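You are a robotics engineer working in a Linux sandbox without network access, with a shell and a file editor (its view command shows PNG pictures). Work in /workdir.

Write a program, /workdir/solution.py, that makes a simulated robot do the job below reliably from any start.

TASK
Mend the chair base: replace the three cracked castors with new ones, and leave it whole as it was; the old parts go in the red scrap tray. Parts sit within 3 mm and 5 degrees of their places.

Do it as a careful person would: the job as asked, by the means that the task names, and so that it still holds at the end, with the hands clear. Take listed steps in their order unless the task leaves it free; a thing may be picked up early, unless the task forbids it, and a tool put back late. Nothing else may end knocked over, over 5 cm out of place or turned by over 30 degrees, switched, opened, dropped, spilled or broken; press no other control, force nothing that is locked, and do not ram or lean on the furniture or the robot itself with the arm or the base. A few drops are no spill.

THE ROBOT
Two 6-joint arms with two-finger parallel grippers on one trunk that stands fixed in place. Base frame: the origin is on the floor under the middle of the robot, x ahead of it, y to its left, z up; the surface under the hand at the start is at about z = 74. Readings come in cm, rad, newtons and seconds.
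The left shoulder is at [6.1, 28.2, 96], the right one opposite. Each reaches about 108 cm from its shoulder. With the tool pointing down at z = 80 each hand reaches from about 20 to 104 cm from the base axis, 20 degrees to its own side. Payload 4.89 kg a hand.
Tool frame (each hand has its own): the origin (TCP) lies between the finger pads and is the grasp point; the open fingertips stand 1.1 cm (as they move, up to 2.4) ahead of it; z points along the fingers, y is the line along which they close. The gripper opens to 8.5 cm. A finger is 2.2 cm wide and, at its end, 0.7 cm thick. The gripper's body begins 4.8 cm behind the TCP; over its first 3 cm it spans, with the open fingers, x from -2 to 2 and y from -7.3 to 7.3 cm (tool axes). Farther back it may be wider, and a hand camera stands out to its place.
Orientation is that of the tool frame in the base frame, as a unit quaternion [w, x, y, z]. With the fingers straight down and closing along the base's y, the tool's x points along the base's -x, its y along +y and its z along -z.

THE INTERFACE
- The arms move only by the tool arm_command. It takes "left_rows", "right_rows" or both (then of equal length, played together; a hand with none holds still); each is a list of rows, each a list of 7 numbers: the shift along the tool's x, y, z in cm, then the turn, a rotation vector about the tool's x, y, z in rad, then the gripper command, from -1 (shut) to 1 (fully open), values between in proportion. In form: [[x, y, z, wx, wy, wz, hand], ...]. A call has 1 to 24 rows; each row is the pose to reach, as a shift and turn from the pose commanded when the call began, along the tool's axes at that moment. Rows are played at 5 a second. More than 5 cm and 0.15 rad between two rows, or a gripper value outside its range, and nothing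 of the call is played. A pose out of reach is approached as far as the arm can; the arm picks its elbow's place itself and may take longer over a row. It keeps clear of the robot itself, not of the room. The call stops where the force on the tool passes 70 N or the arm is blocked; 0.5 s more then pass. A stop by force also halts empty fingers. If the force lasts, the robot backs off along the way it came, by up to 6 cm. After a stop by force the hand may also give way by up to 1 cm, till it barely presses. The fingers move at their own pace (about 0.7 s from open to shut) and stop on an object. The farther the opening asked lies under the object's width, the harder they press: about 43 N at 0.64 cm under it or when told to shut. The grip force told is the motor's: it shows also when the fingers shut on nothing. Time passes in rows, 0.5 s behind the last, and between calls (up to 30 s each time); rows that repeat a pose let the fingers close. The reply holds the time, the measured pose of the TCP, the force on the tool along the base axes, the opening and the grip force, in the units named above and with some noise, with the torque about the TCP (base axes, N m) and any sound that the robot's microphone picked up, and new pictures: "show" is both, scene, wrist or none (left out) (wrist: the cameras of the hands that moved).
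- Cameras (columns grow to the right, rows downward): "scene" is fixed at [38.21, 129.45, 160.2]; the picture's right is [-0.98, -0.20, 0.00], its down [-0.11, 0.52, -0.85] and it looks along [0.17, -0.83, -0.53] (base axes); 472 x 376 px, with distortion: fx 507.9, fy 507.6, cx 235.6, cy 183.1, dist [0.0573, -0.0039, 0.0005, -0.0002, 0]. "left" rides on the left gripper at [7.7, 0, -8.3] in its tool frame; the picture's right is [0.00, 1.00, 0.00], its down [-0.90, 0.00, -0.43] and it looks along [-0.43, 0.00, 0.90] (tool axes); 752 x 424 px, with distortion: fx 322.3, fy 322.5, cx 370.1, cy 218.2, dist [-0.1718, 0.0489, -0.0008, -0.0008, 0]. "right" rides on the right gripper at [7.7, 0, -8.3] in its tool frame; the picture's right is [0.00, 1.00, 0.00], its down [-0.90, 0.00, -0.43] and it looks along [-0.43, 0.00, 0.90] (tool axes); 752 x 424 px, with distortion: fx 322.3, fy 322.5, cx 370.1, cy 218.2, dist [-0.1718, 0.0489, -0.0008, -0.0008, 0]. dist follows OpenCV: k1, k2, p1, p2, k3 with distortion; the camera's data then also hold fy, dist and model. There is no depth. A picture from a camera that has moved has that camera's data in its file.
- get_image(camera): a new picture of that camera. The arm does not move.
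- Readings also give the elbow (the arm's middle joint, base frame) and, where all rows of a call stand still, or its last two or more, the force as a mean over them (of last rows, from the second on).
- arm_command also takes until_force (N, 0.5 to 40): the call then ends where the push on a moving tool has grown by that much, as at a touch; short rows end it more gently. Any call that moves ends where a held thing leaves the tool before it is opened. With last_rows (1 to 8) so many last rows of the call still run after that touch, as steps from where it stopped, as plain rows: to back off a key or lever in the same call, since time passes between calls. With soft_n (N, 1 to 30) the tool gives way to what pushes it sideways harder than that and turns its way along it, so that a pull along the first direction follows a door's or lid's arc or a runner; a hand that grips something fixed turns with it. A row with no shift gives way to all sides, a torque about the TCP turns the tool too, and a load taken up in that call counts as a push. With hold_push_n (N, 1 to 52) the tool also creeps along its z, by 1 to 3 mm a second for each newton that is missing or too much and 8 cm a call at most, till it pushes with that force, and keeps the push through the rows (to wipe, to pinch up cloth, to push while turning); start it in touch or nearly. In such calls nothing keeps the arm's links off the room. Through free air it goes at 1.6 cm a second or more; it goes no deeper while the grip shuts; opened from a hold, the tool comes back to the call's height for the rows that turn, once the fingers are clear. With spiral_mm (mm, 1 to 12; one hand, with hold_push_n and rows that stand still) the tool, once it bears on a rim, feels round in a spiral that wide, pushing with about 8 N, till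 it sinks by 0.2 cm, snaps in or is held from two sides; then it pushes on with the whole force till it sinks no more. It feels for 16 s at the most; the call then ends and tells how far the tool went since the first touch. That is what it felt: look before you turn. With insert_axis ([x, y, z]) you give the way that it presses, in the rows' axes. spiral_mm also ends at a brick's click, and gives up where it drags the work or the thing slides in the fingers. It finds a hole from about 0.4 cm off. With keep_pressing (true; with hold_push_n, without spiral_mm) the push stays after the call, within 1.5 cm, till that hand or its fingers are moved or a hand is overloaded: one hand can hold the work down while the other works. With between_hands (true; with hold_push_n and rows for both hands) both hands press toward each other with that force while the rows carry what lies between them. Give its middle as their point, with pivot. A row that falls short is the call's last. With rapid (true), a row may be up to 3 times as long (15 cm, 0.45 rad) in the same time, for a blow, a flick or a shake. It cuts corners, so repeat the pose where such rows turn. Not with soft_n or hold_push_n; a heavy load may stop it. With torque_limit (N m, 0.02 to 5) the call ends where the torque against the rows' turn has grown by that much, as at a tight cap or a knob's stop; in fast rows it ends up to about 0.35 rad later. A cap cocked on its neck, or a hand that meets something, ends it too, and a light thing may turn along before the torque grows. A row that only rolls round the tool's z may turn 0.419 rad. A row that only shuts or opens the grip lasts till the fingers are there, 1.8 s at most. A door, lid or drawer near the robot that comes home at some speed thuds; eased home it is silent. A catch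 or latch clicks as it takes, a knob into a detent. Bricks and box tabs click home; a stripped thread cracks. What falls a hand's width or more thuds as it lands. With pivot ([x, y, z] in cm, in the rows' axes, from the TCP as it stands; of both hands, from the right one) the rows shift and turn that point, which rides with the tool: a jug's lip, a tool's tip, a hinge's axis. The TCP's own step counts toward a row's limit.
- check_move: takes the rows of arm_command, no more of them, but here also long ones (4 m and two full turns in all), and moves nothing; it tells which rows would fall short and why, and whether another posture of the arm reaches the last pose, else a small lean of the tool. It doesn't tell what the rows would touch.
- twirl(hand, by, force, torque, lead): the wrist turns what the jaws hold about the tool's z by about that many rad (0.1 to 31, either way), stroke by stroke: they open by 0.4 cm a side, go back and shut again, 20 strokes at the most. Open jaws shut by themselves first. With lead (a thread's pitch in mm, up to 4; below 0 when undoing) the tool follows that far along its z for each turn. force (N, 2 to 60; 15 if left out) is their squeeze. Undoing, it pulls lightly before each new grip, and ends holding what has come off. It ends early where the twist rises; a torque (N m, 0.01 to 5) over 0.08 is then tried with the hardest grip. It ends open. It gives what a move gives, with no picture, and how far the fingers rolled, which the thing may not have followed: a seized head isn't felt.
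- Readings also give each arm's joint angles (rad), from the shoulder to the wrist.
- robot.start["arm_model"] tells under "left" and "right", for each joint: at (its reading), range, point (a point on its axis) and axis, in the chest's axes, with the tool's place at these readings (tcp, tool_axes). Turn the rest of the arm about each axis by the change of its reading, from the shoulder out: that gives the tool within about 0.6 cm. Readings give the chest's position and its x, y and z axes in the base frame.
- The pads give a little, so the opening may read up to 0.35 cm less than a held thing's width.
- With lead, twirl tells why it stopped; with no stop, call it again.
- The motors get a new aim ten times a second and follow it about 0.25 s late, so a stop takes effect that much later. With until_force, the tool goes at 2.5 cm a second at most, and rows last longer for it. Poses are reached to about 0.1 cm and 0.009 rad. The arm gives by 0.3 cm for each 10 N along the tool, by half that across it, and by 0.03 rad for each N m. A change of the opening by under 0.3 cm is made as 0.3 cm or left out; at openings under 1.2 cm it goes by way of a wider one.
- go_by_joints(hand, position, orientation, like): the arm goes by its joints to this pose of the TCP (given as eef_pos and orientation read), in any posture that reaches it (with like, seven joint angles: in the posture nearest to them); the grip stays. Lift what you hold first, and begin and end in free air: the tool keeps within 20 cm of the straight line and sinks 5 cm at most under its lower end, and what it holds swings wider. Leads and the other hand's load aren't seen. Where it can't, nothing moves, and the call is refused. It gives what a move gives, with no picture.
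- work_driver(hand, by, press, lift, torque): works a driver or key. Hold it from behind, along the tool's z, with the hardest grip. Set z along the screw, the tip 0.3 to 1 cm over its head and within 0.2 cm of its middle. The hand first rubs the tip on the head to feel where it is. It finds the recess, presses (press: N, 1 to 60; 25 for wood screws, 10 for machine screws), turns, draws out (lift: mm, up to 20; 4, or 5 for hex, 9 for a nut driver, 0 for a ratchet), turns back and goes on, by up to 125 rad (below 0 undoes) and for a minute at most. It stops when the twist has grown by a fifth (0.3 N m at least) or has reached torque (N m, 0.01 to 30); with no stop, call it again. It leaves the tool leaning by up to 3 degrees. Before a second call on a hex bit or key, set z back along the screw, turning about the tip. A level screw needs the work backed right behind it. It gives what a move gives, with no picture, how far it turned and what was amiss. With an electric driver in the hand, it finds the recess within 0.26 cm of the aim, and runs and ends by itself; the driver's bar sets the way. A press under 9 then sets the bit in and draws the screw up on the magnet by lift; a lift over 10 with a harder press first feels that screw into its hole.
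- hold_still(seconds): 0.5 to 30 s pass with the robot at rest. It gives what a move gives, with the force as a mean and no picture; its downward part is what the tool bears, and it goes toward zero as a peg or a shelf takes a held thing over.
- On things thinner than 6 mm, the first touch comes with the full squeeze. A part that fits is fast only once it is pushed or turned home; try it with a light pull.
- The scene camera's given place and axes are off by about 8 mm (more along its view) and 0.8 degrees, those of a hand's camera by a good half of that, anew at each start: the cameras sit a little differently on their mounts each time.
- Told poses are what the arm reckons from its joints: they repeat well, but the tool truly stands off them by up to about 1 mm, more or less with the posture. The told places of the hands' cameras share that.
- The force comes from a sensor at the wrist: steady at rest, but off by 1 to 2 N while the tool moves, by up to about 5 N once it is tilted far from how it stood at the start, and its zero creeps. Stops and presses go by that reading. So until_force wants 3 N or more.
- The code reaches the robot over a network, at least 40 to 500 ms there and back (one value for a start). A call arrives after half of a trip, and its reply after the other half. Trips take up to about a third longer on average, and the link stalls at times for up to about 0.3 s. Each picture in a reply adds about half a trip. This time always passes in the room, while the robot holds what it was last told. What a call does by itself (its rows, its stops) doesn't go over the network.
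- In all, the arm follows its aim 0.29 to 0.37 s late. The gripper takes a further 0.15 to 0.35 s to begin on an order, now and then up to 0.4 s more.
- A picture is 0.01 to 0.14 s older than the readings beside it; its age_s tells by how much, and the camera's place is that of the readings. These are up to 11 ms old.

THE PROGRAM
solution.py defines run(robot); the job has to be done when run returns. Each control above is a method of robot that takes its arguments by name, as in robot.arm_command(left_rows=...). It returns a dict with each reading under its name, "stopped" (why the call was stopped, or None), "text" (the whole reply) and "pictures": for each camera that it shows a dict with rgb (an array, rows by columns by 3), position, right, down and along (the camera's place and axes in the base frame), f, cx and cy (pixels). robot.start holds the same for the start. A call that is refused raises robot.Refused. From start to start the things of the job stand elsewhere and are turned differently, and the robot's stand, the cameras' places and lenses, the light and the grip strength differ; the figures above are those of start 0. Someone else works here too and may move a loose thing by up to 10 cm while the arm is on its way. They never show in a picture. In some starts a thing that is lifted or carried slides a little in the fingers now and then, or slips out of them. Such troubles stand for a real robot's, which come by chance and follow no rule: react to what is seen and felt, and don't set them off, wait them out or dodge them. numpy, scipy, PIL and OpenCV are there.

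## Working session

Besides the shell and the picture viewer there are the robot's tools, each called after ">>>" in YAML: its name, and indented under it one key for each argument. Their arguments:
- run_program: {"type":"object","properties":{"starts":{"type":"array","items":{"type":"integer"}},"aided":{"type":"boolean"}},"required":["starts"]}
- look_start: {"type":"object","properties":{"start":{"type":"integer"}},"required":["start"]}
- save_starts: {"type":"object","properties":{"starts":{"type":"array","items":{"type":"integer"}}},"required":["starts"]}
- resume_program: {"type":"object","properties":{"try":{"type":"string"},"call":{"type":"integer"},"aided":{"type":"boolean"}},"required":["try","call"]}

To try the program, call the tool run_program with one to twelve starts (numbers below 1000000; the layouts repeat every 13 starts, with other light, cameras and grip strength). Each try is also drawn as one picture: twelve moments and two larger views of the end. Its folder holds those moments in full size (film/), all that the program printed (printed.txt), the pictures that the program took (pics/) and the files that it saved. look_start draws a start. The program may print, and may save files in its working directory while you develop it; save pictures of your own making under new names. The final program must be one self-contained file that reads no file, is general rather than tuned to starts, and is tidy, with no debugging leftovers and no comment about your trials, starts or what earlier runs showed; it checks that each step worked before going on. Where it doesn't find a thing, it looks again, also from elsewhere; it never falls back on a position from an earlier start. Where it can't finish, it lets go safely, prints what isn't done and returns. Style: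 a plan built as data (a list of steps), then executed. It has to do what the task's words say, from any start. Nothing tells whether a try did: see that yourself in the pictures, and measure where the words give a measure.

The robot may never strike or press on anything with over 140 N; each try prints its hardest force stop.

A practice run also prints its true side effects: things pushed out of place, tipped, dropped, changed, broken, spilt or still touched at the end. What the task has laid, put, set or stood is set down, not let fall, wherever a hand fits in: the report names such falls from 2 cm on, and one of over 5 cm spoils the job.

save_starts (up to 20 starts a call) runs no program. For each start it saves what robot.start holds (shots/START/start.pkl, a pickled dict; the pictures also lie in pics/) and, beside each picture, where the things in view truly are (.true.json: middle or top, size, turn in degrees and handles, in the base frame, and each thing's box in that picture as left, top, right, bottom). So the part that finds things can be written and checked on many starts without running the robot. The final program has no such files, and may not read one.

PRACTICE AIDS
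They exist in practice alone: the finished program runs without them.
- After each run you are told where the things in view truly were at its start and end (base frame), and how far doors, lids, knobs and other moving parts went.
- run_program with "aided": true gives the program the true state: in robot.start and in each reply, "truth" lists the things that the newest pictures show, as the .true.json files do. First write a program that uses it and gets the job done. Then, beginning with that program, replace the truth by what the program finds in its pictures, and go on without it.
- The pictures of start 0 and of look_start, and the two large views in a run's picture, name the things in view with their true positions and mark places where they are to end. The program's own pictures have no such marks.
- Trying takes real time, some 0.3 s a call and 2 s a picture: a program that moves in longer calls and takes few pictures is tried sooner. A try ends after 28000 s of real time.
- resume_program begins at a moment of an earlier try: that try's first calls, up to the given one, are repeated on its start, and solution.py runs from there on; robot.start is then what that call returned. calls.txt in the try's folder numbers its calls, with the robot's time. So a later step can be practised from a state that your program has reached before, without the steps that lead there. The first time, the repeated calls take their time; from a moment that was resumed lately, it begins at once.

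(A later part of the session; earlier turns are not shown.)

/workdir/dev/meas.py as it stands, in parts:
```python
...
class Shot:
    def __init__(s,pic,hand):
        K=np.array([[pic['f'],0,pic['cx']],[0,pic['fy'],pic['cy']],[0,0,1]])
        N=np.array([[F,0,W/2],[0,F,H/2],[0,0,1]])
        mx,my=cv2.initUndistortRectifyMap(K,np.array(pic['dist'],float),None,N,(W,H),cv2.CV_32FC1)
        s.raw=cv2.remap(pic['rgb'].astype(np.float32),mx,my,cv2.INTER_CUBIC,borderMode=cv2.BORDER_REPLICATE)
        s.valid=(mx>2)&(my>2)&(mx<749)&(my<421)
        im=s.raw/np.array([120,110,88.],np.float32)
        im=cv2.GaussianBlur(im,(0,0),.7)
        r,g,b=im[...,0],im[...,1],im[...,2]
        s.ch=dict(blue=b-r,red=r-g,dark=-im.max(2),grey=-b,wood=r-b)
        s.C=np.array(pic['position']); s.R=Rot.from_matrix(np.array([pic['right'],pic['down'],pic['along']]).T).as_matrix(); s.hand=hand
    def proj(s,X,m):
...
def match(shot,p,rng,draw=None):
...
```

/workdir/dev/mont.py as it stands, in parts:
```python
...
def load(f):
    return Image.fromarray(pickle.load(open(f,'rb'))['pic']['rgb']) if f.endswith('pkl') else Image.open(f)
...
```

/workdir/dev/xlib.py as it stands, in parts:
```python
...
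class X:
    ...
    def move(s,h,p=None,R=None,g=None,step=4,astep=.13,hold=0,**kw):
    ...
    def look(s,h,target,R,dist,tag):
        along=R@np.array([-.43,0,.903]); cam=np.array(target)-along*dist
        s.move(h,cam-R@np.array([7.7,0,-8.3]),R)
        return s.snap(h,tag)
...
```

View /workdir/a.png

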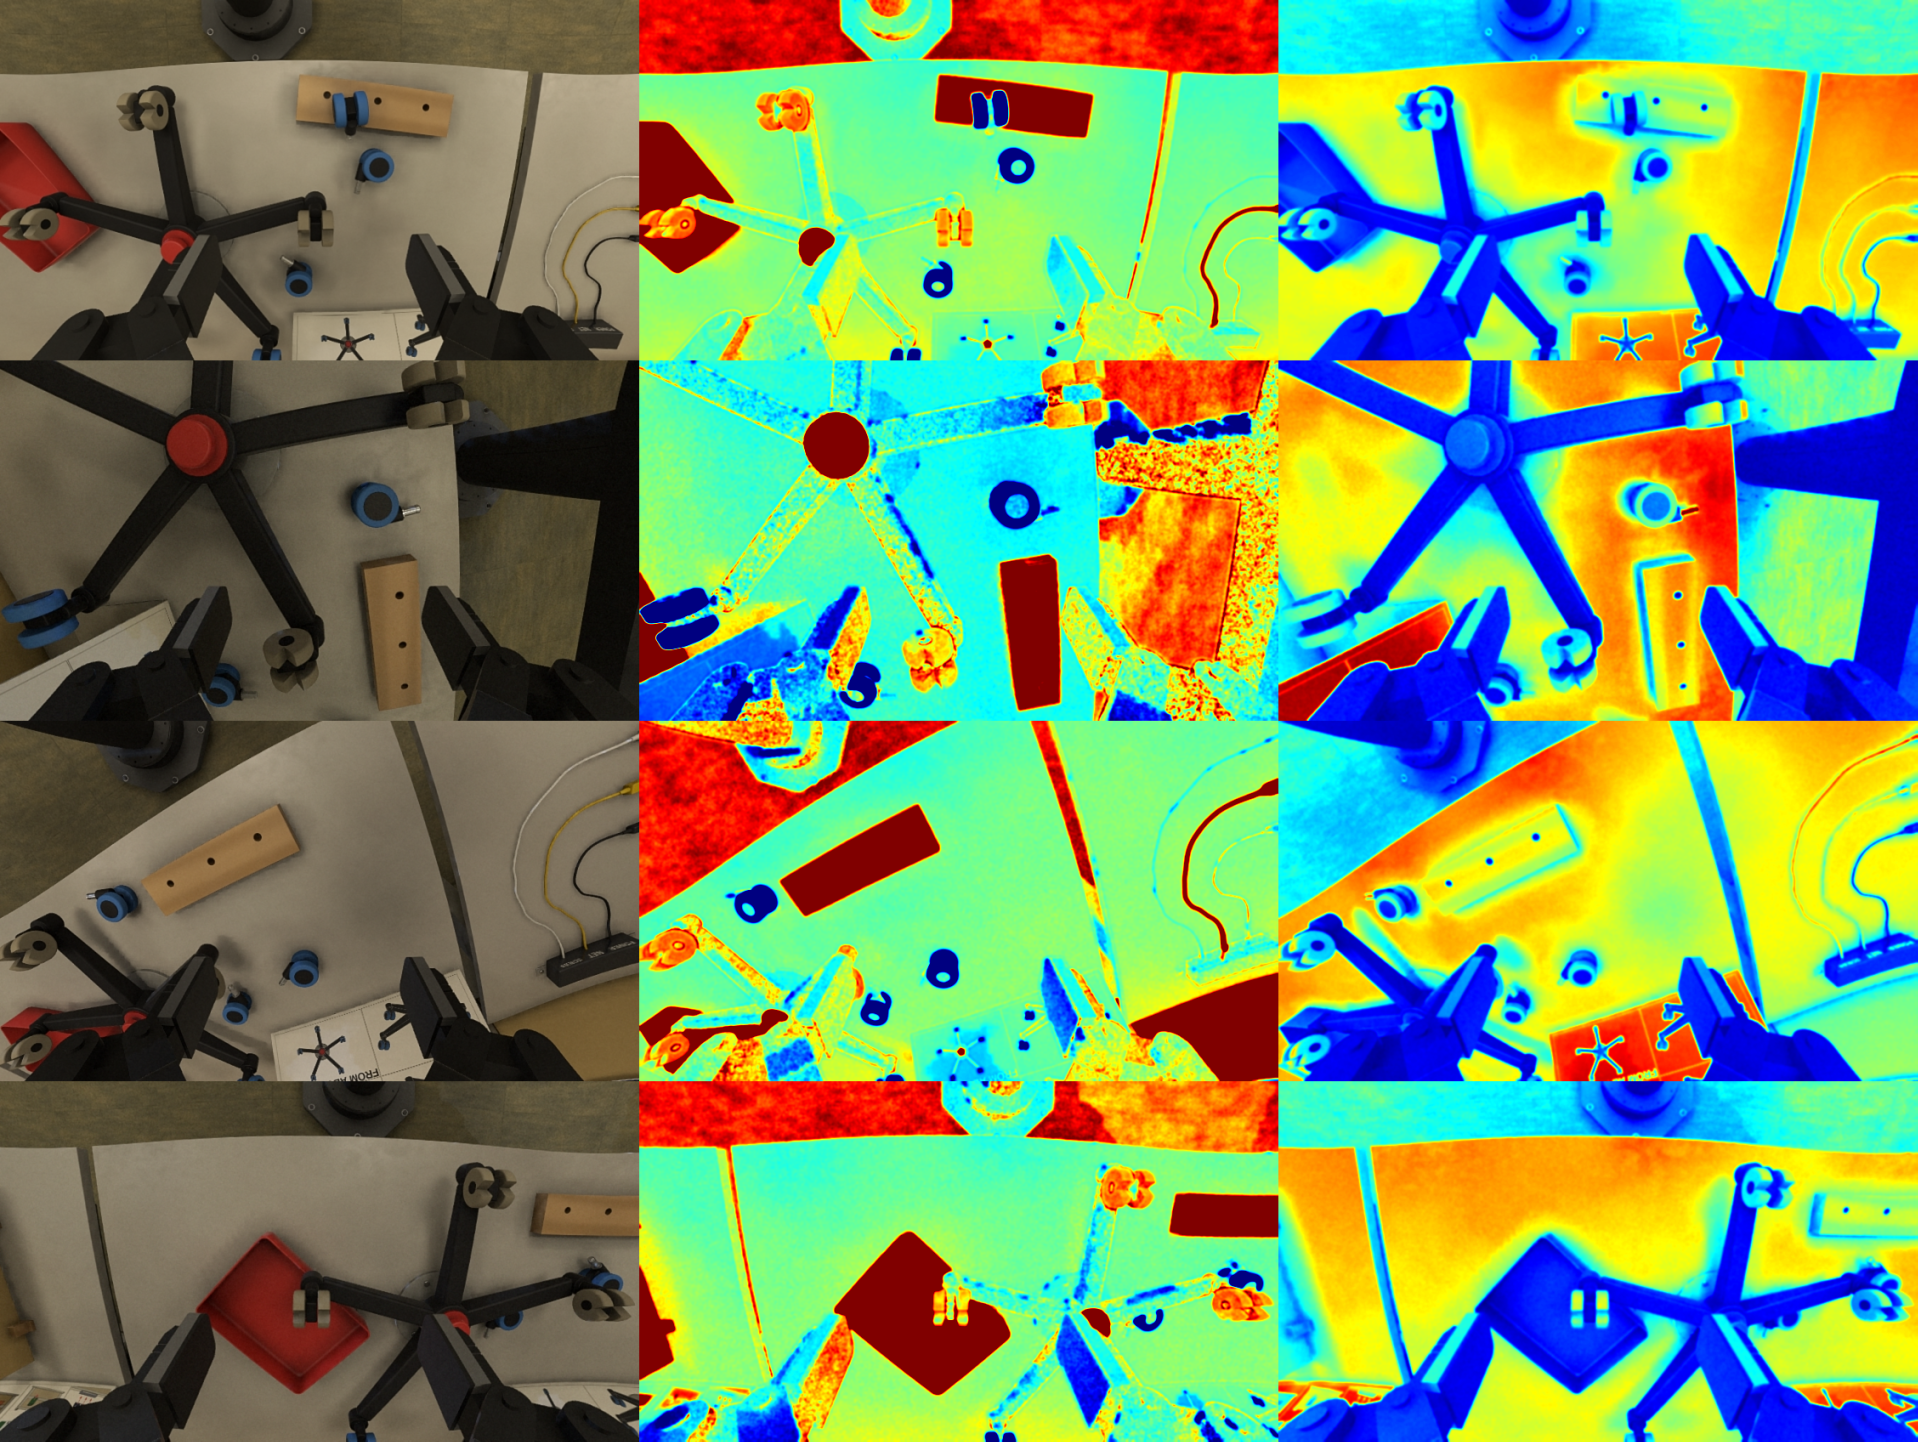

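```bash
cd /workdir; mkdir -p src; cat > src/a_shapes.py <<'E'
"""Mend the chair base: scrap its cracked castors and press new ones in.

The hand cameras fit shape models to the base, the castors, the tray and what
stands in the way.  From that a plan is built as a list of steps and carried
out; a step that meets a setback is taken up again after a fresh look.

Lengths are in cm, forces in N, and poses are 4 x 4 matrices in the base frame.
"""
from collections import namedtuple
from itertools import product

import cv2
import numpy as np
from numpy.linalg import inv, norm
from scipy.ndimage import map_coordinates
from scipy.optimize import least_squares
from scipy.spatial.transform import Rotation

UP = np.array([0.0, 0.0, 1.0])
BENCH_ABOUT = 74.0      # first guess of the bench's height; the pictures refine it
FULL_OPENING = 8.5

WHEEL_RADIUS = 2.5
HALF_AXLE = 2.35
TRAIL = 2.0             # from the stem's line to the axle
STEM_TIP = 5.5          # from the axle's height down to the stem's tip
STEM_LENGTH = 2.2
LEG_LENGTH = 23.6       # from the hub's axis to a socket
SOCKET_TOP = 8.5
TRAY_HALF = (9.0, 12.0)
TRAY_FLOOR = 0.4


class Setback(Exception):
    """A step did not go as expected."""


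# ------------------------------------------------------------------ geometry

def shift(x=0.0, y=0.0, z=0.0):
    pose = np.eye(4)
    pose[:3, 3] = x, y, z
    return pose


def spin(x=0.0, y=0.0, z=0.0):
    """A turn, given as a rotation vector in degrees."""
    pose = np.eye(4)
    pose[:3, :3] = cv2.Rodrigues(np.radians([x, y, z]))[0]
    return pose


def nudged(pose, step):
    """The pose shifted by step[:3] and turned on the spot by step[3:] degrees."""
    result = spin(*step[3:]) @ pose
    result[:3, 3] = pose[:3, 3] + step[:3]
    return result


def between(first, second):
    """The step that takes one pose to another, as nudged wants it."""
    turn = Rotation.from_matrix(second[:3, :3] @ first[:3, :3].T)
    return np.r_[second[:3, 3] - first[:3, 3], turn.as_rotvec(degrees=True)]


def close(first, second, distance, degrees):
    step = between(first, second)
    return norm(step[:3]) < distance and norm(step[3:]) < degrees


def placed(pose, points):
    """Points of a frame in its parent's; works on stacks of poses too."""
    return points @ np.swapaxes(pose[..., :3, :3], -1, -2) + pose[..., None, :3, 3]


def heading(pose):
    return np.degrees(np.arctan2(pose[1, 0], pose[0, 0]))


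def wrapped(degrees):
    return (degrees + 180.0) % 360.0 - 180.0


def ramp(value, zero, one):
    return np.clip((value - zero) / (one - zero), 0.0, 1.0)


DOWN = spin(y=180)


# -------------------------------------------------------------------- shapes
# A Part is a convex piece as the cameras see it; side orders the parts of a
# castor along its axle.  A Solid is a box with rounded upright edges that the
# arms keep clear of.

Part = namedtuple("Part", "points colour side", defaults=[0.0])
Solid = namedtuple("Solid", "pose half radius", defaults=[0.0])
Shape = namedtuple("Shape", "parts solids reach")


def outline(radius, low, high, edge):
    """(radius, height) along the side of a piece with rounded edges."""
    if not edge:
        return [(radius, low), (radius, high)]
    cut = 0.293 * edge
    return [(radius - edge, low), (radius - cut, low + cut), (radius, low + edge),
            (radius, high - edge), (radius - cut, high - cut), (radius - edge, high)]


def drum(radius, low, high, edge=0.0):
    angle = np.linspace(0, 2 * np.pi, 36, endpoint=False)
    return np.vstack([np.c_[r * np.cos(angle), r * np.sin(angle), np.full(36, z)]
                      for r, z in outline(radius, low, high, edge)])


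def corners(solid):
    return placed(solid.pose, np.array(list(product((-1, 1), repeat=3))) * solid.half)


def castor_shape(colour, cap, edge):
    """Origin in the middle of the axle (y); the stem lies at -x and points along -z."""
    axle, stem = spin(x=-90), shift(x=-TRAIL)
    hood = [(-2, -2.67), (0.1, -2.67), (1.93, -1.52), (1.4, 1.03), (-1, 1.03), (-2, -0.6)]
    parts = [Part(placed(stem, drum(0.55, -STEM_TIP, -3.0, 0.15)), "steel"),
             Part(placed(stem, drum(0.88, -3.02, -0.7)), "dark"),
             Part(np.array([(x, y, z) for x, z in hood for y in (-0.7, 0.7)]), "dark")]
    for side in (-1, 1):
        wheel = placed(axle, drum(WHEEL_RADIUS, 0.75, HALF_AXLE, edge))
        disc = placed(axle, drum(cap, HALF_AXLE, HALF_AXLE))
        parts += [Part(wheel * (1, side, 1), colour, side * 1.6),
                  Part(disc * (1, side, 1), "dark", side * 3.1)]
    solids = [Solid(axle, (WHEEL_RADIUS, WHEEL_RADIUS, HALF_AXLE), WHEEL_RADIUS),
              Solid(stem @ shift(z=-3.1), (0.9, 0.9, 2.4), 0.9)]
    return Shape(parts, solids, 6.0)


def base_shape():
    """Origin on the bench under the hub."""
    parts = [Part(drum(3.4, 2.4, 6.9), "dark")]
    solids = [Solid(shift(z=3.8), (3.6, 3.6, 3.8), 3.6), Solid(shift(z=8.7), (2.2, 2.2, 1.1), 2.2),
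              Solid(shift(z=0.3), (7.0, 7.0, 0.3), 7.0)]
    leg = np.array([(x, side * y, z) for x, low, high in ((3.0, 2.46, 6.7), (22.0, 5.86, 8.04))
                    for y, z in outline(1.56, low, high, 0.43) for side in (-1, 1)])
    for number in range(5):
        out = spin(z=72 * number)
        end = out @ shift(x=LEG_LENGTH)
        parts += [Part(placed(out, leg), "dark"),
                  Part(placed(end, drum(1.645, 5.57, SOCKET_TOP, 0.1)), "dark")]
        solids += [Solid(out @ shift(12.5, 0, 6.3) @ spin(y=-4), (9.6, 1.56, 1.1)),
                   Solid(out @ shift(12.5, 0, 5.25) @ spin(y=-10), (9.6, 1.56, 1.1)),
                   Solid(end @ shift(z=7.05), (1.65, 1.65, 1.45), 1.65)]
    parts += [Part(drum(3.0, 7.16, 7.61, 0.1), "red"), Part(drum(2.16, 8.55, 9.72, 0.15), "red")]
    return Shape(parts, solids, 30.0)


def tray_shape():
    x, y = TRAY_HALF
    walls = [Solid(shift(side * (x - 0.15), 0, 2.75), (0.15, y, 2.75)) for side in (-1, 1)]
    walls += [Solid(shift(0, side * (y - 0.15), 2.75), (x, 0.15, 2.75)) for side in (-1, 1)]
    return Shape([Part(corners(Solid(shift(z=2.75), (x, y, 2.75))), "red")], walls, 22.0)


def slab_shape(solid, colour, reach):
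    return Shape([Part(corners(solid), colour)], [solid], reach)


SHAPES = {
    "new": castor_shape("blue", 1.62, 0.35),
    "cracked": castor_shape("grey", 0.8, 0.1),
    "base": base_shape(),
    "tray": tray_shape(),
    "block": slab_shape(Solid(shift(z=1.4), (12.5, 3.5, 1.4)), "wood", 20.0),
    "leaflet": slab_shape(Solid(spin(y=-62) @ shift(15, 0, -0.2), (15, 21, 0.2)), "paper", 36.0),
}


class Thing:
    def __init__(self, kind, pose):
        self.kind, self.pose = kind, pose
        self.parts, self.solids, self.reach = SHAPES[kind]

    @property
    def place(self):
        return self.pose[:3, 3]

    @property
    def level(self):
        """Seen from above, a thing hides those of a lower level."""
        return self.place[2] + (SOCKET_TOP if self.kind == "base" else 0.0)

E
cat > src/b_vision.py <<'E'

# ------------------------------------------------------------------ pictures

SIZE = (900, 500)
LENS = np.array([[322.0, 0, 450], [0, 322.0, 250], [0, 0, 1]])
NOTHING, BLIND = 255, 254                   # labels beside those of drawn parts
MAP_CORNER, MAP_CELL, MAP_SIZE = np.array([15.0, -100.0]), 0.5, (220, 400)

ON_BENCH = np.array([1, 1, 0, 0, 0, 1.0])   # freedoms of a thing that lies flat
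FREE = np.ones(6)


class Eye:
    """A hand camera: its colour cast and how far it sits off its told place."""

    def __init__(self, picture):
        pixels = cv2.blur(picture["rgb"].astype(np.float32), (5, 5))[::4, ::4].reshape(-1, 3)
        light = pixels.min(axis=1)
        low, high = np.percentile(light, (55, 90))
        self.bench_colour = np.median(pixels[(light >= low) & (light <= high)], axis=0)
        self.mount = np.eye(4)


def pinhole(points, lens=LENS):
    return points[..., :2] / np.maximum(points[..., 2:], 0.5) * lens[0, 0] + lens[:2, 2]


class Shot:
    """An undistorted picture, with each pixel's share of the colours that matter."""

    def __init__(self, picture, eye, fingers):
        self.eye = eye
        self.told = shift(*picture["position"])
        axes = np.array([picture["right"], picture["down"], picture["along"]]).T
        self.told[:3, :3] = Rotation.from_matrix(axes).as_matrix()
        lens = np.array([[picture["f"], 0, picture["cx"]], [0, picture["fy"], picture["cy"]], [0, 0, 1]])
        across, down = cv2.initUndistortRectifyMap(lens, np.array(picture["dist"], float), None,
                                                   LENS, SIZE, cv2.CV_32FC1)
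        rows, columns = picture["rgb"].shape[:2]
        self.framed = (across > 2) & (down > 2) & (across < columns - 3) & (down < rows - 3)
        colour = cv2.remap(picture["rgb"].astype(np.float32) / eye.bench_colour, across, down,
                           cv2.INTER_CUBIC, borderMode=cv2.BORDER_REPLICATE)
        self.colour = cv2.GaussianBlur(np.maximum(colour, 0), (0, 0), 0.7)
        self.share = self.colour_shares()
        covered = np.zeros(SIZE[::-1], np.uint8)
        for centre, radius in zip(placed(inv(self.camera), fingers[:, :3]), fingers[:, 3]):
            size = LENS[0, 0] * (radius + 0.45) * norm(centre) / centre[2] ** 2
            cv2.circle(covered, tuple(int(v) for v in pinhole(centre)), int(size), 1, -1)
        self.usable = self.framed & (covered == 0)

    def colour_shares(self):
        red, green, blue = cv2.split(cv2.GaussianBlur(self.colour, (0, 0), 0.8) + 0.04)
        warmth, redness = np.log(red / blue), np.log(red / green)
        light = np.maximum(red, blue)
        share = {"blue": ramp(warmth, -0.3, -0.7) * ramp(blue, 0.12, 0.22),
                 "red": ramp(redness, 0.5, 0.8) * ramp(red, 0.15, 0.25),
                 "wood": ramp(redness, 0.15, 0.22) * ramp(redness, 0.6, 0.45) * ramp(warmth - redness, 0.1, 0.2),
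                 "grey": ramp(warmth, 0.06, 0.13) * ramp(warmth, 0.6, 0.45) * ramp(light, 0.3, 0.45),
                 "bench": ramp(abs(warmth), 0.2, 0.12) * ramp(light, 0.45, 0.6)}
        share["dark"] = ramp(light, 0.58, 0.42) * (1 - share["blue"]) * (1 - share["red"])
        share["steel"] = np.full_like(light, 0.5)
        return share

    @property
    def camera(self):
        return self.told @ self.eye.mount

    def labels(self, things):
        """The things drawn back to front: a label image, and per label what it is."""
        image, drawn = np.full(SIZE[::-1], NOTHING, np.uint8), []
        for thing in sorted(things, key=lambda t: t.level):
            for part, pixels, rim in silhouettes(thing.parts, inv(self.camera) @ thing.pose, LENS):
                fill(image, pixels[rim], len(drawn))
                drawn.append((thing, part, pixels, rim))
        return image, drawn

    def beside(self, things):
        """Which pixels show something other than the fingers and these things."""
        image, _ = self.labels(things)
        return self.usable & (cv2.erode(image, np.ones((5, 5), np.uint8)) == NOTHING)


def silhouettes(parts, view, lens):
    """Each part's pixels and the indices of its rim, farthest part first."""
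    along_axle = -view[:3, 1] @ view[:3, 3]
    for part in sorted(parts, key=lambda p: -abs(along_axle - p.side)):
        points = placed(view, part.points)
        if points[:, 2].min() > 1.0:
            pixels = pinhole(points, lens)
            yield part, pixels, cv2.convexHull(pixels.astype(np.float32), returnPoints=False)[:, 0]


def fill(image, polygon, label):
    cv2.fillConvexPoly(image, (polygon * 16).astype(np.int32), label, shift=4)


def from_above(shots, layers, masks, height):
    """The mean of one layer per shot on a level plane, and how many shots saw each cell."""
    plane = np.array([[MAP_CELL, 0, MAP_CORNER[0]], [0, MAP_CELL, MAP_CORNER[1]], [0, 0, height], [0, 0, 1]])
    rows, columns = np.indices(MAP_SIZE[::-1])
    total = count = 0
    for shot, layer, mask in zip(shots, layers, masks):
        warp = LENS @ inv(shot.camera)[:3] @ plane
        seen = cv2.warpPerspective(np.dstack([layer * mask, mask]).astype(np.float32), warp, MAP_SIZE,
                                   flags=cv2.INTER_LINEAR | cv2.WARP_INVERSE_MAP)
        depth = warp[2, 0] * columns + warp[2, 1] * rows + warp[2, 2]
        seen[(depth < 5) | (depth > 75)] = 0
        total, count = total + seen[..., 0], count + seen[..., 1]
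    return total / np.maximum(count, 0.5), count


def disc_mean(image, radius):
    cells = 2 * int(radius / MAP_CELL) + 1
    disc = cv2.getStructuringElement(cv2.MORPH_ELLIPSE, (cells, cells)).astype(np.float32)
    return cv2.filter2D(image.astype(np.float32), -1, disc / disc.sum())


def peaks(votes, least, apart, most):
    """The places (x, y) of a map's highest peaks."""
    votes = votes.astype(np.float32)
    for _ in range(most):
        _, best, _, cell = cv2.minMaxLoc(votes)
        if best < least:
            return
        yield MAP_CORNER + MAP_CELL * np.array(cell)
        cv2.circle(votes, cell, int(apart / MAP_CELL), 0.0, -1)


# ------------------------------------------------------------- fitting shapes

class Matcher:
    """Scores poses of a thing by how well its parts cover pixels of their colours."""

    def __init__(self, thing, shots, scene, held=False, most=4):
        self.parts = [part for part in thing.parts if part.colour != "steel"]
        self.colours = sorted({part.colour for part in self.parts})
        self.size = size = 64 if thing.reach < 25 else 160
        self.cells = np.indices((size, size))
        ahead = [t for t in scene if t is not thing and t.level > thing.level - 1]
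        patches = []
        for shot in shots:
            ray = placed(inv(shot.camera), thing.place)[0]
            if ray[2] < 0.4 * norm(ray):
                continue
            facing = np.eye(4)
            facing[:3, :3] = Rotation.align_vectors([ray], [UP])[0].as_matrix()
            focal = size / 2 * norm(ray) / thing.reach
            lens = np.array([[focal, 0, size / 2], [0, focal, size / 2], [0, 0, 1]])
            layers = [shot.framed if held else shot.beside(ahead)] + [shot.share[c] for c in self.colours]
            open_view, *shares = [
                cv2.warpPerspective(layer.astype(np.float32), LENS @ facing[:3, :3] @ inv(lens), (size, size),
                                    flags=cv2.INTER_LINEAR | cv2.WARP_INVERSE_MAP) for layer in layers]
            gains = np.array([0 * open_view] + [(2 * share - 1) * open_view for share in shares])
            patch = (inv(shot.camera @ facing), lens, gains, open_view)
            area = self.draw(patch, thing.pose) > 0
            in_view = open_view[area].sum() / max(area.sum(), 1)
            if in_view > 0.25:
                patches.append((in_view / np.sqrt(norm(ray)), in_view, patch))
        patches = sorted(patches, key=lambda entry: -entry[0])[:most]
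        self.in_view = sum(entry[1] for entry in patches)
        self.patches = [entry[2] for entry in patches]

    def draw(self, patch, pose):
        image = np.zeros((self.size, self.size), np.uint8)
        for part, pixels, rim in silhouettes(self.parts, patch[0] @ pose, patch[1]):
            fill(image, pixels[rim], 1 + self.colours.index(part.colour))
        return image

    def score(self, pose):
        return sum(patch[2][(self.draw(patch, pose), *self.cells)].sum() for patch in self.patches)

    def agreement(self, pose):
        """From -1 (nothing of the thing is there) to 1 (all that can be seen is)."""
        area = sum(patch[3][self.draw(patch, pose) > 0].sum() for patch in self.patches)
        return self.score(pose) / max(area, 1.0)

    def climb(self, pose, strides, halvings):
        best = self.score(pose)
        steps = [sign * row for row in np.diag(strides) if row.any() for sign in (1, -1)]
        for scale in 0.5 ** np.arange(halvings):
            for _ in range(12):
                before = best
                for step in steps:
                    trial = nudged(pose, scale * step)
                    score = self.score(trial)
                    if score > best:
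                        best, pose = score, trial
                if best == before:
                    break
        return pose

    def search(self, seeds, strides, keep=3):
        seeds = sorted(seeds, key=self.score, reverse=True)[:keep]
        best = max((self.climb(seed, strides, 2) for seed in seeds), key=self.score)
        return self.climb(best, strides / 2, 3)


def edge_matches(shot, scene, targets, span, held=None):
    """For the visible rims of the targets: (thing, segment ends, edge pixel found nearby)."""
    image, drawn = shot.labels(scene)
    colours = np.array([part.colour for _, part, _, _ in drawn] + ["none"] * (256 - len(drawn)))
    offsets = np.arange(-span - 2, span + 2.1, 0.5)
    for label, (thing, part, pixels, rim) in enumerate(drawn):
        if thing not in targets or part.colour == "steel" and thing is not held:
            continue
        sides = pixels[np.roll(rim, -1)] - pixels[rim]
        lengths = norm(sides, axis=1)
        ends = np.r_[0, np.cumsum(lengths)]
        stations = np.arange(0, min(ends[-1], 4000), 3.0)
        side = np.searchsorted(ends, stations, "right") - 1
        along = sides[side] / lengths[side, None]
        points = pixels[rim[side]] + along * (stations - ends[side])[:, None]
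        normals = along[:, ::-1] * (1, -1)
        usable = shot.framed if thing is held else shot.usable
        visible = np.ones(len(points), bool)
        for offset in (-2, 2, 4):
            column, row = np.clip(np.round(points + offset * normals), 0, np.array(SIZE) - 1).astype(int).T
            there = image[row, column]
            behind = ((there < label) | (there == NOTHING)) & (colours[there] != part.colour)
            visible &= usable[row, column] & (behind if offset > 0 else there == label)
        if not visible.any():
            continue
        points, normals, side = points[visible], normals[visible], side[visible]
        probes = (points[:, None] + normals[:, None] * offsets[:, None]).transpose(2, 0, 1)[::-1]
        share, *colour = [map_coordinates(layer, probes, order=1, mode="nearest")
                          for layer in (shot.share[part.colour], *shot.colour.transpose(2, 0, 1))]
        colour = np.array(colour)
        contrast = norm(colour[..., 4:] - colour[..., :-4], axis=0)
        before, here, after = contrast[:, 1:-3], contrast[:, 2:-2], contrast[:, 3:-1]
        strength = here * (here >= before) * (here >= after) * (here > 0.07)
        strength *= (0.15 + share[:, :-8]) * (1.15 - share[:, 8:])
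        pick = np.arange(len(points)), strength.argmax(axis=1)
        bend = np.minimum(before[pick] - 2 * here[pick] + after[pick], -1e-6)
        offset = offsets[pick[1] + 4] + 0.25 * (before[pick] - after[pick]) / bend
        found = strength[pick] > 0.02
        segments = part.points[np.c_[rim[side], np.roll(rim, -1)[side]]]
        yield thing, segments[found], (points + normals * offset[:, None])[found]


def fit_edges(shots, scene, leeway, spans, eyes=(), held=None):
    """Move things, and the eyes on their mounts, till the shapes' rims lie on the pictures' edges.

    leeway gives for each thing how far (cm and degrees) it may be expected to move.
    """
    things = list(leeway)
    scales = np.array([leeway[thing] for thing in things] + [[0.5] * 6 for _ in eyes], float)
    origins = [thing.pose for thing in things] + [eye.mount for eye in eyes]
    free = scales > 0

    def adopt(values):
        steps = np.zeros_like(scales)
        steps[free] = values * scales[free]
        poses = [nudged(origin, step) for origin, step in zip(origins, steps)]
        for thing, pose in zip(things, poses):
            thing.pose = pose
        for eye, pose in zip(eyes, poses[len(things):]):
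            eye.mount = pose

    def misfit(values, matches, softness):
        adopt(values)
        result = [values]
        for shot, thing, segments, pixels in matches:
            ends = pinhole(placed(inv(shot.camera) @ thing.pose, segments))
            along, to = ends[:, 1] - ends[:, 0], pixels - ends[:, 0]
            gap = (to[:, 0] * along[:, 1] - to[:, 1] * along[:, 0]) / norm(along, axis=1)
            result.append(np.sign(gap) * softness * np.sqrt(np.log1p((gap / softness) ** 2)))
        return np.concatenate(result)

    values = np.zeros(free.sum())
    for span in spans:
        matches = []
        for shot in shots:
            found = list(edge_matches(shot, scene, things, span, held))
            for thing in things:
                own = [match[1:] for match in found if match[0] is thing]
                if own:
                    matches.append((shot, thing, *map(np.concatenate, zip(*own))))
        values = least_squares(misfit, values, args=(matches, max(0.5, span / 4)), max_nfev=12).x
        adopt(values)


# ---------------------------------------------------------- what is on the bench

FLAT = [spin(z=yaw) @ spin(x=side) for side in (90, -90) for yaw in range(0, 360, 30)]
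ON_RIMS = [spin(z=yaw) @ spin(y=tilt) for tilt in (49, -90) for yaw in range(0, 360, 30)]
ANY_WAY = [spin(z=yaw) @ spin(x=lean) @ spin(y=tilt)
           for yaw in range(0, 360, 30) for lean in (-45, 0, 45) for tilt in range(0, 360, 60)]


class Socket:
    """The end of a leg: where its hole is, what sits in it and whether that is pressed home."""

    def __init__(self, number, base):
        self.number, self.base = number, base
        self.castor, self.fast, self.heading = None, True, 0.0

    @property
    def mouth(self):
        return (self.base.pose @ spin(z=72 * self.number) @ shift(LEG_LENGTH, 0, SOCKET_TOP))[:3, 3]

    @property
    def mended(self):
        return self.holds("new") and self.fast

    def holds(self, kind):
        return self.castor is not None and self.castor.kind == kind

    def seat(self, yaw):
        """The pose of a castor that sits home with this heading."""
        return shift(*self.mouth) @ spin(z=yaw) @ shift(TRAIL, 0, STEM_TIP - STEM_LENGTH)


class World:
    """What the pictures have shown so far."""

    def __init__(self):
        self.base, self.held, self.bench = None, None, None
        self.sockets, self.loose, self.props = [], [], {}

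    @property
    def top(self):
        return self.base.place[2] if self.base else BENCH_ABOUT

    @property
    def scene(self):
        things = [self.base, *self.props.values(), *self.loose, *(s.castor for s in self.sockets), self.held]
        return [thing for thing in things if thing]

    def castors(self, kind):
        return [thing for thing in self.scene if thing.kind == kind]

    def in_tray(self, castor):
        if "tray" not in self.props:
            return False
        x, y, z = placed(inv(self.props["tray"].pose), castor.place)[0]
        return abs(x) < TRAY_HALF[0] - 1.5 and abs(y) < TRAY_HALF[1] - 1.5 and z < 6.5

    def floor_under(self, castor):
        return self.top + TRAY_FLOOR * self.in_tray(castor)

    def votes(self, shots, colours, height, ignored):
        layers = [sum(shot.share[colour] for colour in colours) for shot in shots]
        return from_above(shots, layers, [shot.beside(ignored) for shot in shots], self.top + height)

    def find_base(self, shots):
        """Look for a small red knob with five dark legs round it."""
        red, _ = self.votes(shots, ["red"], 8.5, [])
        for x, y in peaks(disc_mean(red, 2.5) - 1.5 * disc_mean(red, 6.0), 0.1, 6.0, 5):
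            base = Thing("base", shift(x, y, BENCH_ABOUT))
            matcher = Matcher(base, shots, [])
            base.pose = matcher.search([base.pose @ spin(z=yaw) for yaw in range(0, 72, 4)], ON_BENCH * 1.5, 2)
            if matcher.in_view > 0.6 and matcher.agreement(base.pose) > 0.55:
                self.base = base
                self.sockets = [Socket(number, base) for number in range(5)]
                return True
        return False

    def calibrate(self, shots):
        """The base, seen from many sides, gives its own pose and the cameras' mounts."""
        eyes = list(dict.fromkeys(shot.eye for shot in shots))
        leeway = {self.base: (2, 2, 1, 0, 0, 3)}
        fit_edges(shots, [self.base], leeway, (14, 8, 4), eyes)
        self.read_sockets(shots)
        fit_edges(shots, self.scene, leeway, (3, 2), eyes)
        taken = [socket for socket in self.sockets if socket.castor]
        for socket in taken:
            fit_edges(shots, self.scene, {socket.castor: (0.3, 0.3, 0, 0, 0, 8)}, (4, 2))
        headings = np.array([heading(socket.castor.pose) for socket in taken])
        for socket, own in zip(taken, headings):
            others = wrapped(headings - own)
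            socket.heading = own + np.median(others[abs(others) < 8])
            socket.castor.pose = socket.seat(socket.heading)

    def read_sockets(self, shots):
        """Tell for each socket in view whether it holds a new castor, a cracked one or none."""
        for socket in self.sockets:
            others = [thing for thing in self.scene if thing is not socket.castor]
            readings = []
            for kind in ("new", "cracked"):
                matcher = Matcher(Thing(kind, socket.seat(socket.heading)), shots, others)
                if matcher.in_view > 1.2:
                    yaw = max(socket.heading + np.arange(0, 360, 6), key=lambda a: matcher.score(socket.seat(a)))
                    readings.append((matcher.agreement(socket.seat(yaw)), kind, yaw))
            if readings:
                agreement, kind, yaw = max(readings)
                if agreement < 0.45:
                    socket.castor, socket.fast = None, False
                elif not (socket.holds(kind) and socket.fast):
                    socket.castor = Thing(kind, socket.seat(yaw))

    def map_bench(self, shots):
        """Outline the bench top round the base, and find the foot of the leaflet on it."""
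        plain, _ = self.votes(shots, ["bench"], 0.0, self.scene)
        plain = cv2.erode((plain > 0.7).astype(np.uint8), np.ones((5, 5), np.uint8))
        _, patches = cv2.connectedComponents(plain)
        rows, columns = np.indices(plain.shape)
        x, y = MAP_CORNER[0] + MAP_CELL * columns, MAP_CORNER[1] + MAP_CELL * rows
        near = np.hypot(x - self.base.place[0], y - self.base.place[1]) < LEG_LENGTH
        cells = cv2.findNonZero(np.isin(patches, patches[near & (plain > 0)]).astype(np.uint8))
        self.bench = cv2.fillConvexPoly(np.zeros_like(plain), cv2.convexHull(cells), 1)

        light, seen = from_above(shots, [shot.colour.min(axis=2) for shot in shots],
                                 [shot.beside(self.scene) for shot in shots], self.top)
        behind, before = np.roll(light, -2, axis=1), np.roll(light, 1, axis=1)
        foot = ramp(behind - before, 0.1, 0.3) * (behind > 0.8) * (np.roll(seen, 1, axis=1) > 0.9)
        foot = (foot * self.bench * (x > self.base.place[0])).astype(np.float32)
        lines = []
        for yaw in range(-30, 31):
            dx, dy = np.round(42 * 16 * spin(z=yaw)[:2, 1]).astype(int)
            line = cv2.line(np.zeros((87, 87), np.float32), (688 - dx, 688 - dy), (688 + dx, 688 + dy), 1, 1, 8, 4)
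            _, best, _, cell = cv2.minMaxLoc(cv2.filter2D(foot, -1, line / line.sum()))
            lines.append((best, cell, yaw))
        best, cell, yaw = max(lines)
        if best > 0.45:
            place = MAP_CORNER + MAP_CELL * np.array(cell)
            self.props["leaflet"] = Thing("leaflet", shift(*place, self.top) @ spin(z=yaw))

    def polish(self, thing, shots):
        """Fit a thing to the edges; a castor that lies about flat is taken to lie quite flat."""
        scene = list(dict.fromkeys([*self.scene, thing]))
        if thing.kind in ("new", "cracked"):
            fit_edges(shots, scene, {thing: (0.5, 0.5, 0.5, 10, 10, 10)}, (5, 3))
            axle = thing.pose[:3, 1] * np.sign(thing.pose[2, 1])
            if axle[2] < np.cos(np.radians(7)):
                return
            thing.pose = nudged(thing.pose, np.r_[0, 0, 0, np.degrees(np.cross(axle, UP))])
            fit_edges(shots, scene, {thing: (0.3, 0.3, 0.2, 0, 0, 10)}, (4, 2))
        else:
            fit_edges(shots, scene, {thing: (0.5, 0.5, 0, 0, 0, 3)}, (6, 3))

    def confirm(self, thing, shots):
        """Whether a thing still lies where it was; None where the shots don't show that place."""
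        matcher = Matcher(thing, shots, self.scene)
        if matcher.in_view < 0.4:
            return None
        before = thing.pose
        if matcher.agreement(before) > 0.2:
            self.polish(thing, shots)
            if matcher.agreement(thing.pose) > (0.8 if thing.kind in self.props else 0.5):
                return True
        thing.pose = before
        return False

    def find_prop(self, kind, shots):
        colour = SHAPES[kind].parts[0].colour
        votes, _ = self.votes(shots, [colour], 2.5, self.scene)
        for x, y in peaks(disc_mean(votes * self.bench, 12.0), 0.1, 12.0, 3):
            thing = Thing(kind, shift(x, y, self.top))
            seeds = [thing.pose @ spin(z=yaw) for yaw in range(0, 180, 10)]
            for _ in range(2):
                matcher = Matcher(thing, shots, self.scene)
                thing.pose = matcher.search(seeds, ON_BENCH * (2, 2, 0, 0, 0, 6))
                seeds = [thing.pose]
            if self.confirm(thing, shots):
                self.props[kind] = thing
                return

    def find_castors(self, kind, shots, wanted):
        """Add castors of a kind that the shots show, till as many as wanted are known."""
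        colours, least = (["blue"], 0.2) if kind == "new" else (["grey", "dark"], 0.45)
        votes, seen = self.votes(shots, colours, 3.3, [t for t in self.scene if t.kind not in self.props])
        for x, y in peaks(disc_mean(votes * (seen > 1.5), 2.5) * self.bench, least, 4.0, 8):
            if len(self.castors(kind)) >= wanted:
                return
            castor = Thing(kind, shift(x, y, self.top + 3.3))
            matcher = Matcher(castor, shots, self.scene)
            if matcher.in_view < 1.2:
                continue
            strides = np.array([0.6, 0.6, 0.6, 16, 16, 16])
            flat = matcher.search([shift(x, y, self.top + HALF_AXLE) @ way for way in FLAT], ON_BENCH * strides)
            middle = matcher.climb(flat, np.array([1, 1, 1, 0, 0, 0.0]), 2)[:3, 3]
            loose = matcher.search([shift(*middle) @ way for way in ANY_WAY + FLAT], strides, 6)
            loose = matcher.search([loose @ spin(z=flip) @ spin(y=tilt)
                                    for flip in (0, 180) for tilt in range(0, 360, 15)], strides / 2)
            castor.pose = flat if matcher.score(flat) > 0.96 * matcher.score(loose) else loose
            apart = all(norm(castor.place - other.place) > 4.0 for other in self.loose)
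            if apart and 1.7 < castor.place[2] - self.top < 9 and self.confirm(castor, shots):
                self.loose.append(castor)

    def update(self, shots, wanted):
        """Bring the loose things up to date; wanted is how many castors of each kind there are."""
        for kind in ("tray", "block"):
            if kind in self.props and self.confirm(self.props[kind], shots) is False:
                del self.props[kind]
        for castor in list(self.loose):
            if self.confirm(castor, shots) is False:
                self.loose.remove(castor)
        self.find_castors("new", shots, wanted["new"])
        for kind in ("tray", "block"):
            if kind not in self.props:
                self.find_prop(kind, shots)
        self.find_castors("cracked", shots, wanted["cracked"])

E
cat > src/c_arm0.py <<'E'
def finger_balls(opening):
    """The fingers as balls (x, y, z, radius) in the tool frame."""
    half = opening / 2
    tip = np.sqrt(5.715 ** 2 - (half - 0.49) ** 2) - 3.2
    balls = [(0.75, half + 0.35, tip - 0.35, 0.42), (0.6, half + 0.5, tip - 1.3, 0.58),
             (0.55, half + 0.6, tip - 2.3, 0.68), (0.5, half + 0.7, tip - 3.3, 0.78),
             (1.0, half + 0.7, tip - 4.6, 1.0), (0.6, half + 2.4, tip - 5.3, 1.15),
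             (1.0, half / 2 + 1.0, tip - 6.6, 1.0), (0.6, half / 2 + 4.2, tip - 7.2, 1.15)]
    return np.array([(a * x, b * y, z, r) for x, y, z, r in balls for a in (-1, 1) for b in (-1, 1)])
E
cat > dev/tv.py <<'E'
import sys,pickle,glob,time,json
exec(open('src/a_shapes.py').read()+open('src/b_vision.py').read()+open('src/c_arm0.py').read())
np.set_printoptions(precision=2,suppress=True,linewidth=200)
def mk(d,eyes):
    h=d['cam']; r=d['read']; q=r[h+'_orientation']; T=shift(*r[h+'_eef_pos']); T[:3,:3]=Rotation.from_quat(q[1:]+q[:1]).as_matrix()
    b=finger_balls(r[h+'_grip_width']); b[:,:3]=placed(T,b[:,:3]); s=Shot(d['pic'],eyes[h],b); s.tool=T; return s
def overlay(shot,scene,z=1):
    im=(255*np.clip(shot.colour/1.5,0,1)**.7).astype(np.uint8); im[~shot.usable]=im[~shot.usable]*.6+[40,0,40]
    im=cv2.resize(im,None,fx=z,fy=z,interpolation=cv2.INTER_CUBIC)
    for t,p,px,rim in shot.labels(scene)[1]: cv2.polylines(im,[(((px[rim]+.5)*z-.5)*16).astype(np.int32)],True,(0,255,0),1,cv2.LINE_AA,4)
    return im[...,::-1]
if __name__=='__main__':
  ims=[]
  for s in map(int,sys.argv[1:]):
    st=pickle.load(open(f'shots/{s}/start.pkl','rb')); eyes={h:Eye(st['pictures'][h]) for h in('left','right')}
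    t0=time.time(); tt=[]
    shots=[mk(pickle.load(open(f,'rb')),eyes) for f in sorted(glob.glob(f'runs/007_start{s}/snap*'))]
    first=[mk(dict(cam=h,read=st,pic=st['pictures'][h]),eyes) for h in eyes]
    w=World(); ok=w.find_base(first); tt.append(time.time()-t0)
    hub=pickle.load(open(f'runs/007_start{s}/hub.pkl','rb'))
    print('==',s,ok, ok and w.base.place-hub)
    if not ok: w.find_base(shots[:1])
    w.calibrate(shots); tt.append(time.time()-t0)
    print('  base',w.base.place-hub,round(heading(w.base.pose),2),[between(np.eye(4),e.mount) for e in eyes.values()],[(k.castor and k.castor.kind,round(float(wrapped(k.heading)),1)) for k in w.sockets])
    w.map_bench(shots); tt.append(time.time()-t0)
    w.update(shots,dict(new=6,cracked=4)); tt.append(time.time()-t0)
    for t in [*w.props.values(),*w.loose]:
        m=Matcher(t,shots,w.scene)
        print('  ',t.kind,t.place,'head',round(heading(t.pose),1),'axle',t.pose[:3,1],'stem',-t.pose[:3,2],'agree',round(m.agreement(t.pose),2) ,round(m.in_view,1)) if t.kind!='leaflet' else 0
    if 'leaflet' in w.props: t=w.props['leaflet']; print('   leaflet',(t.pose@shift(9.65))[:3,3],heading(t.pose))
    print('  ',np.array(tt))
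    ims.append(np.hstack([overlay(shots[0],w.scene),overlay(shots[7],w.scene),cv2.resize(np.dstack([w.bench*255]*3),(110,500))]))
  cv2.imwrite('a.png',np.vstack(ims[:3]))
E
sed -i 's/        m=Matcher(t,shots,w.scene)/        m=Matcher(t,shots,w.scene) if t.kind!="leaflet" else 0/' dev/tv.py
time python3 dev/tv.py 1 2 7
```

```text
== 1 True [ 0.67 -0.5   0.  ]
  base [ 0.09 -0.05 -0.04] 35.98 [array([-0.06, -0.14, -0.02,  0.01,  0.42,  0.17]), array([ 0.03, -0.62, -0.65,  0.1 ,  0.17, -0.03])] [('new', 0.0), ('cracked', 0.0), ('cracked', 0.0), (None, 0.0), ('new', 0.0)]
   tray [ 57.97 -32.64  73.96] head 123.6 axle [-0.83 -0.55  0.  ] stem [-0. -0. -1.] agree 0.64 3.5
   new [73.65 19.39 76.26] head -36.6 axle [ 0.  0. -1.] stem [-0.6 -0.8 -0. ] agree 0.57 3.3
   new [51.93 32.56 76.17] head 77.9 axle [ 0. -0. -1.] stem [ 0.98 -0.21  0.  ] agree 0.62 4.0
   new [43.05 27.59 79.07] head -173.3 axle [ 0.11 -0.99  0.01] stem [ 0.49  0.05 -0.87] agree 0.66 4.0
   cracked [42.9  41.91 75.54] head -8.0 axle [ 0.34  0.66 -0.67] stem [ 0.14 -0.74 -0.65] agree 0.75 1.7
   cracked [42.77 36.33 76.75] head -85.2 axle [ 0.6   0.01 -0.8 ] stem [-0.8  -0.09 -0.6 ] agree 0.52 2.6
   leaflet [93.65 25.67 73.96] 1.0
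   [ 0.87  4.42  5.3  22.55]
== 2 True [ 0.17 -0.5   0.  ]
  base [ 0.13 -0.02  0.01] 35.95 [array([ 0.16,  0.06,  0.67, -0.05, -0.43, -0.19]), array([ 0.34, -0.17, -0.48, -0.1 ,  0.26,  0.46])] [('new', -0.1), (None, 0.0), ('cracked', -0.1), (None, 0.0), ('new', -0.1)]
   tray [ 64.31 -36.73  74.01] head 34.4 axle [-0.57  0.82  0.  ] stem [-0. -0. -1.] agree 0.54 3.1
   new [69.25  8.61 76.36] head 134.5 axle [-0. -0. -1.] stem [ 0.71  0.7  -0.  ] agree 0.69 3.5
   new [51.65  1.35 76.33] head 165.0 axle [-0.  0. -1.] stem [ 0.26  0.97 -0.  ] agree 0.69 4.0
   new [41.15  4.53 76.33] head 90.7 axle [-0.  0. -1.] stem [ 1.    0.01 -0.  ] agree 0.66 4.0
   cracked [103.72   0.89  77.66] head -162.7 axle [ 0.69 -0.56 -0.46] stem [ 0.31  0.8  -0.51] agree 0.82 3.0
   cracked [104.72  -6.76  77.  ] head 68.7 axle [ 0.6  0.7 -0.4] stem [ 0.79 -0.6   0.13] agree 0.83 2.9
   cracked [106.07 -14.94  76.23] head -72.1 axle [-0.42  0.87  0.24] stem [0.9  0.43 0.03] agree 0.83 3.3
   leaflet [93.65 29.   74.01] 0.0
   [ 0.74  3.57  4.39 15.8 ]
== 7 False False
  base [ 0.12  0.1  -0.08] 36.02 [array([ 0.11, -0.49,  0.43, -0.43, -0.22, -0.09]), array([-0.4 , -0.16,  0.61, -0.18,  0.1 , -0.38])] [('new', 0.2), ('cracked', 0.2), ('cracked', 0.2), (None, 0.0), ('new', 0.2)]
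   tray [ 62.13 -38.77  73.92] head 89.8 axle [-1.  0.  0.] stem [-0. -0. -1.] agree 0.8 3.3
   new [77.7  15.08 76.24] head 25.0 axle [-0.  0.  1.] stem [-0.42  0.91 -0.  ] agree 0.62 3.6
   new [60.34  5.02 76.26] head -23.7 axle [-0.  0. -1.] stem [-0.4  -0.92 -0.  ] agree 0.65 3.8
   new [50.39 50.63 76.36] head 91.7 axle [ 0. -0. -1.] stem [1.   0.03 0.  ] agree 0.65 2.0
   leaflet [102.14  33.01  73.92] 3.0000000000000004
   [ 1.62  5.31  6.11 25.04]
real	1m5.407s
user	1m9.120s
sys	0m0.708s
```

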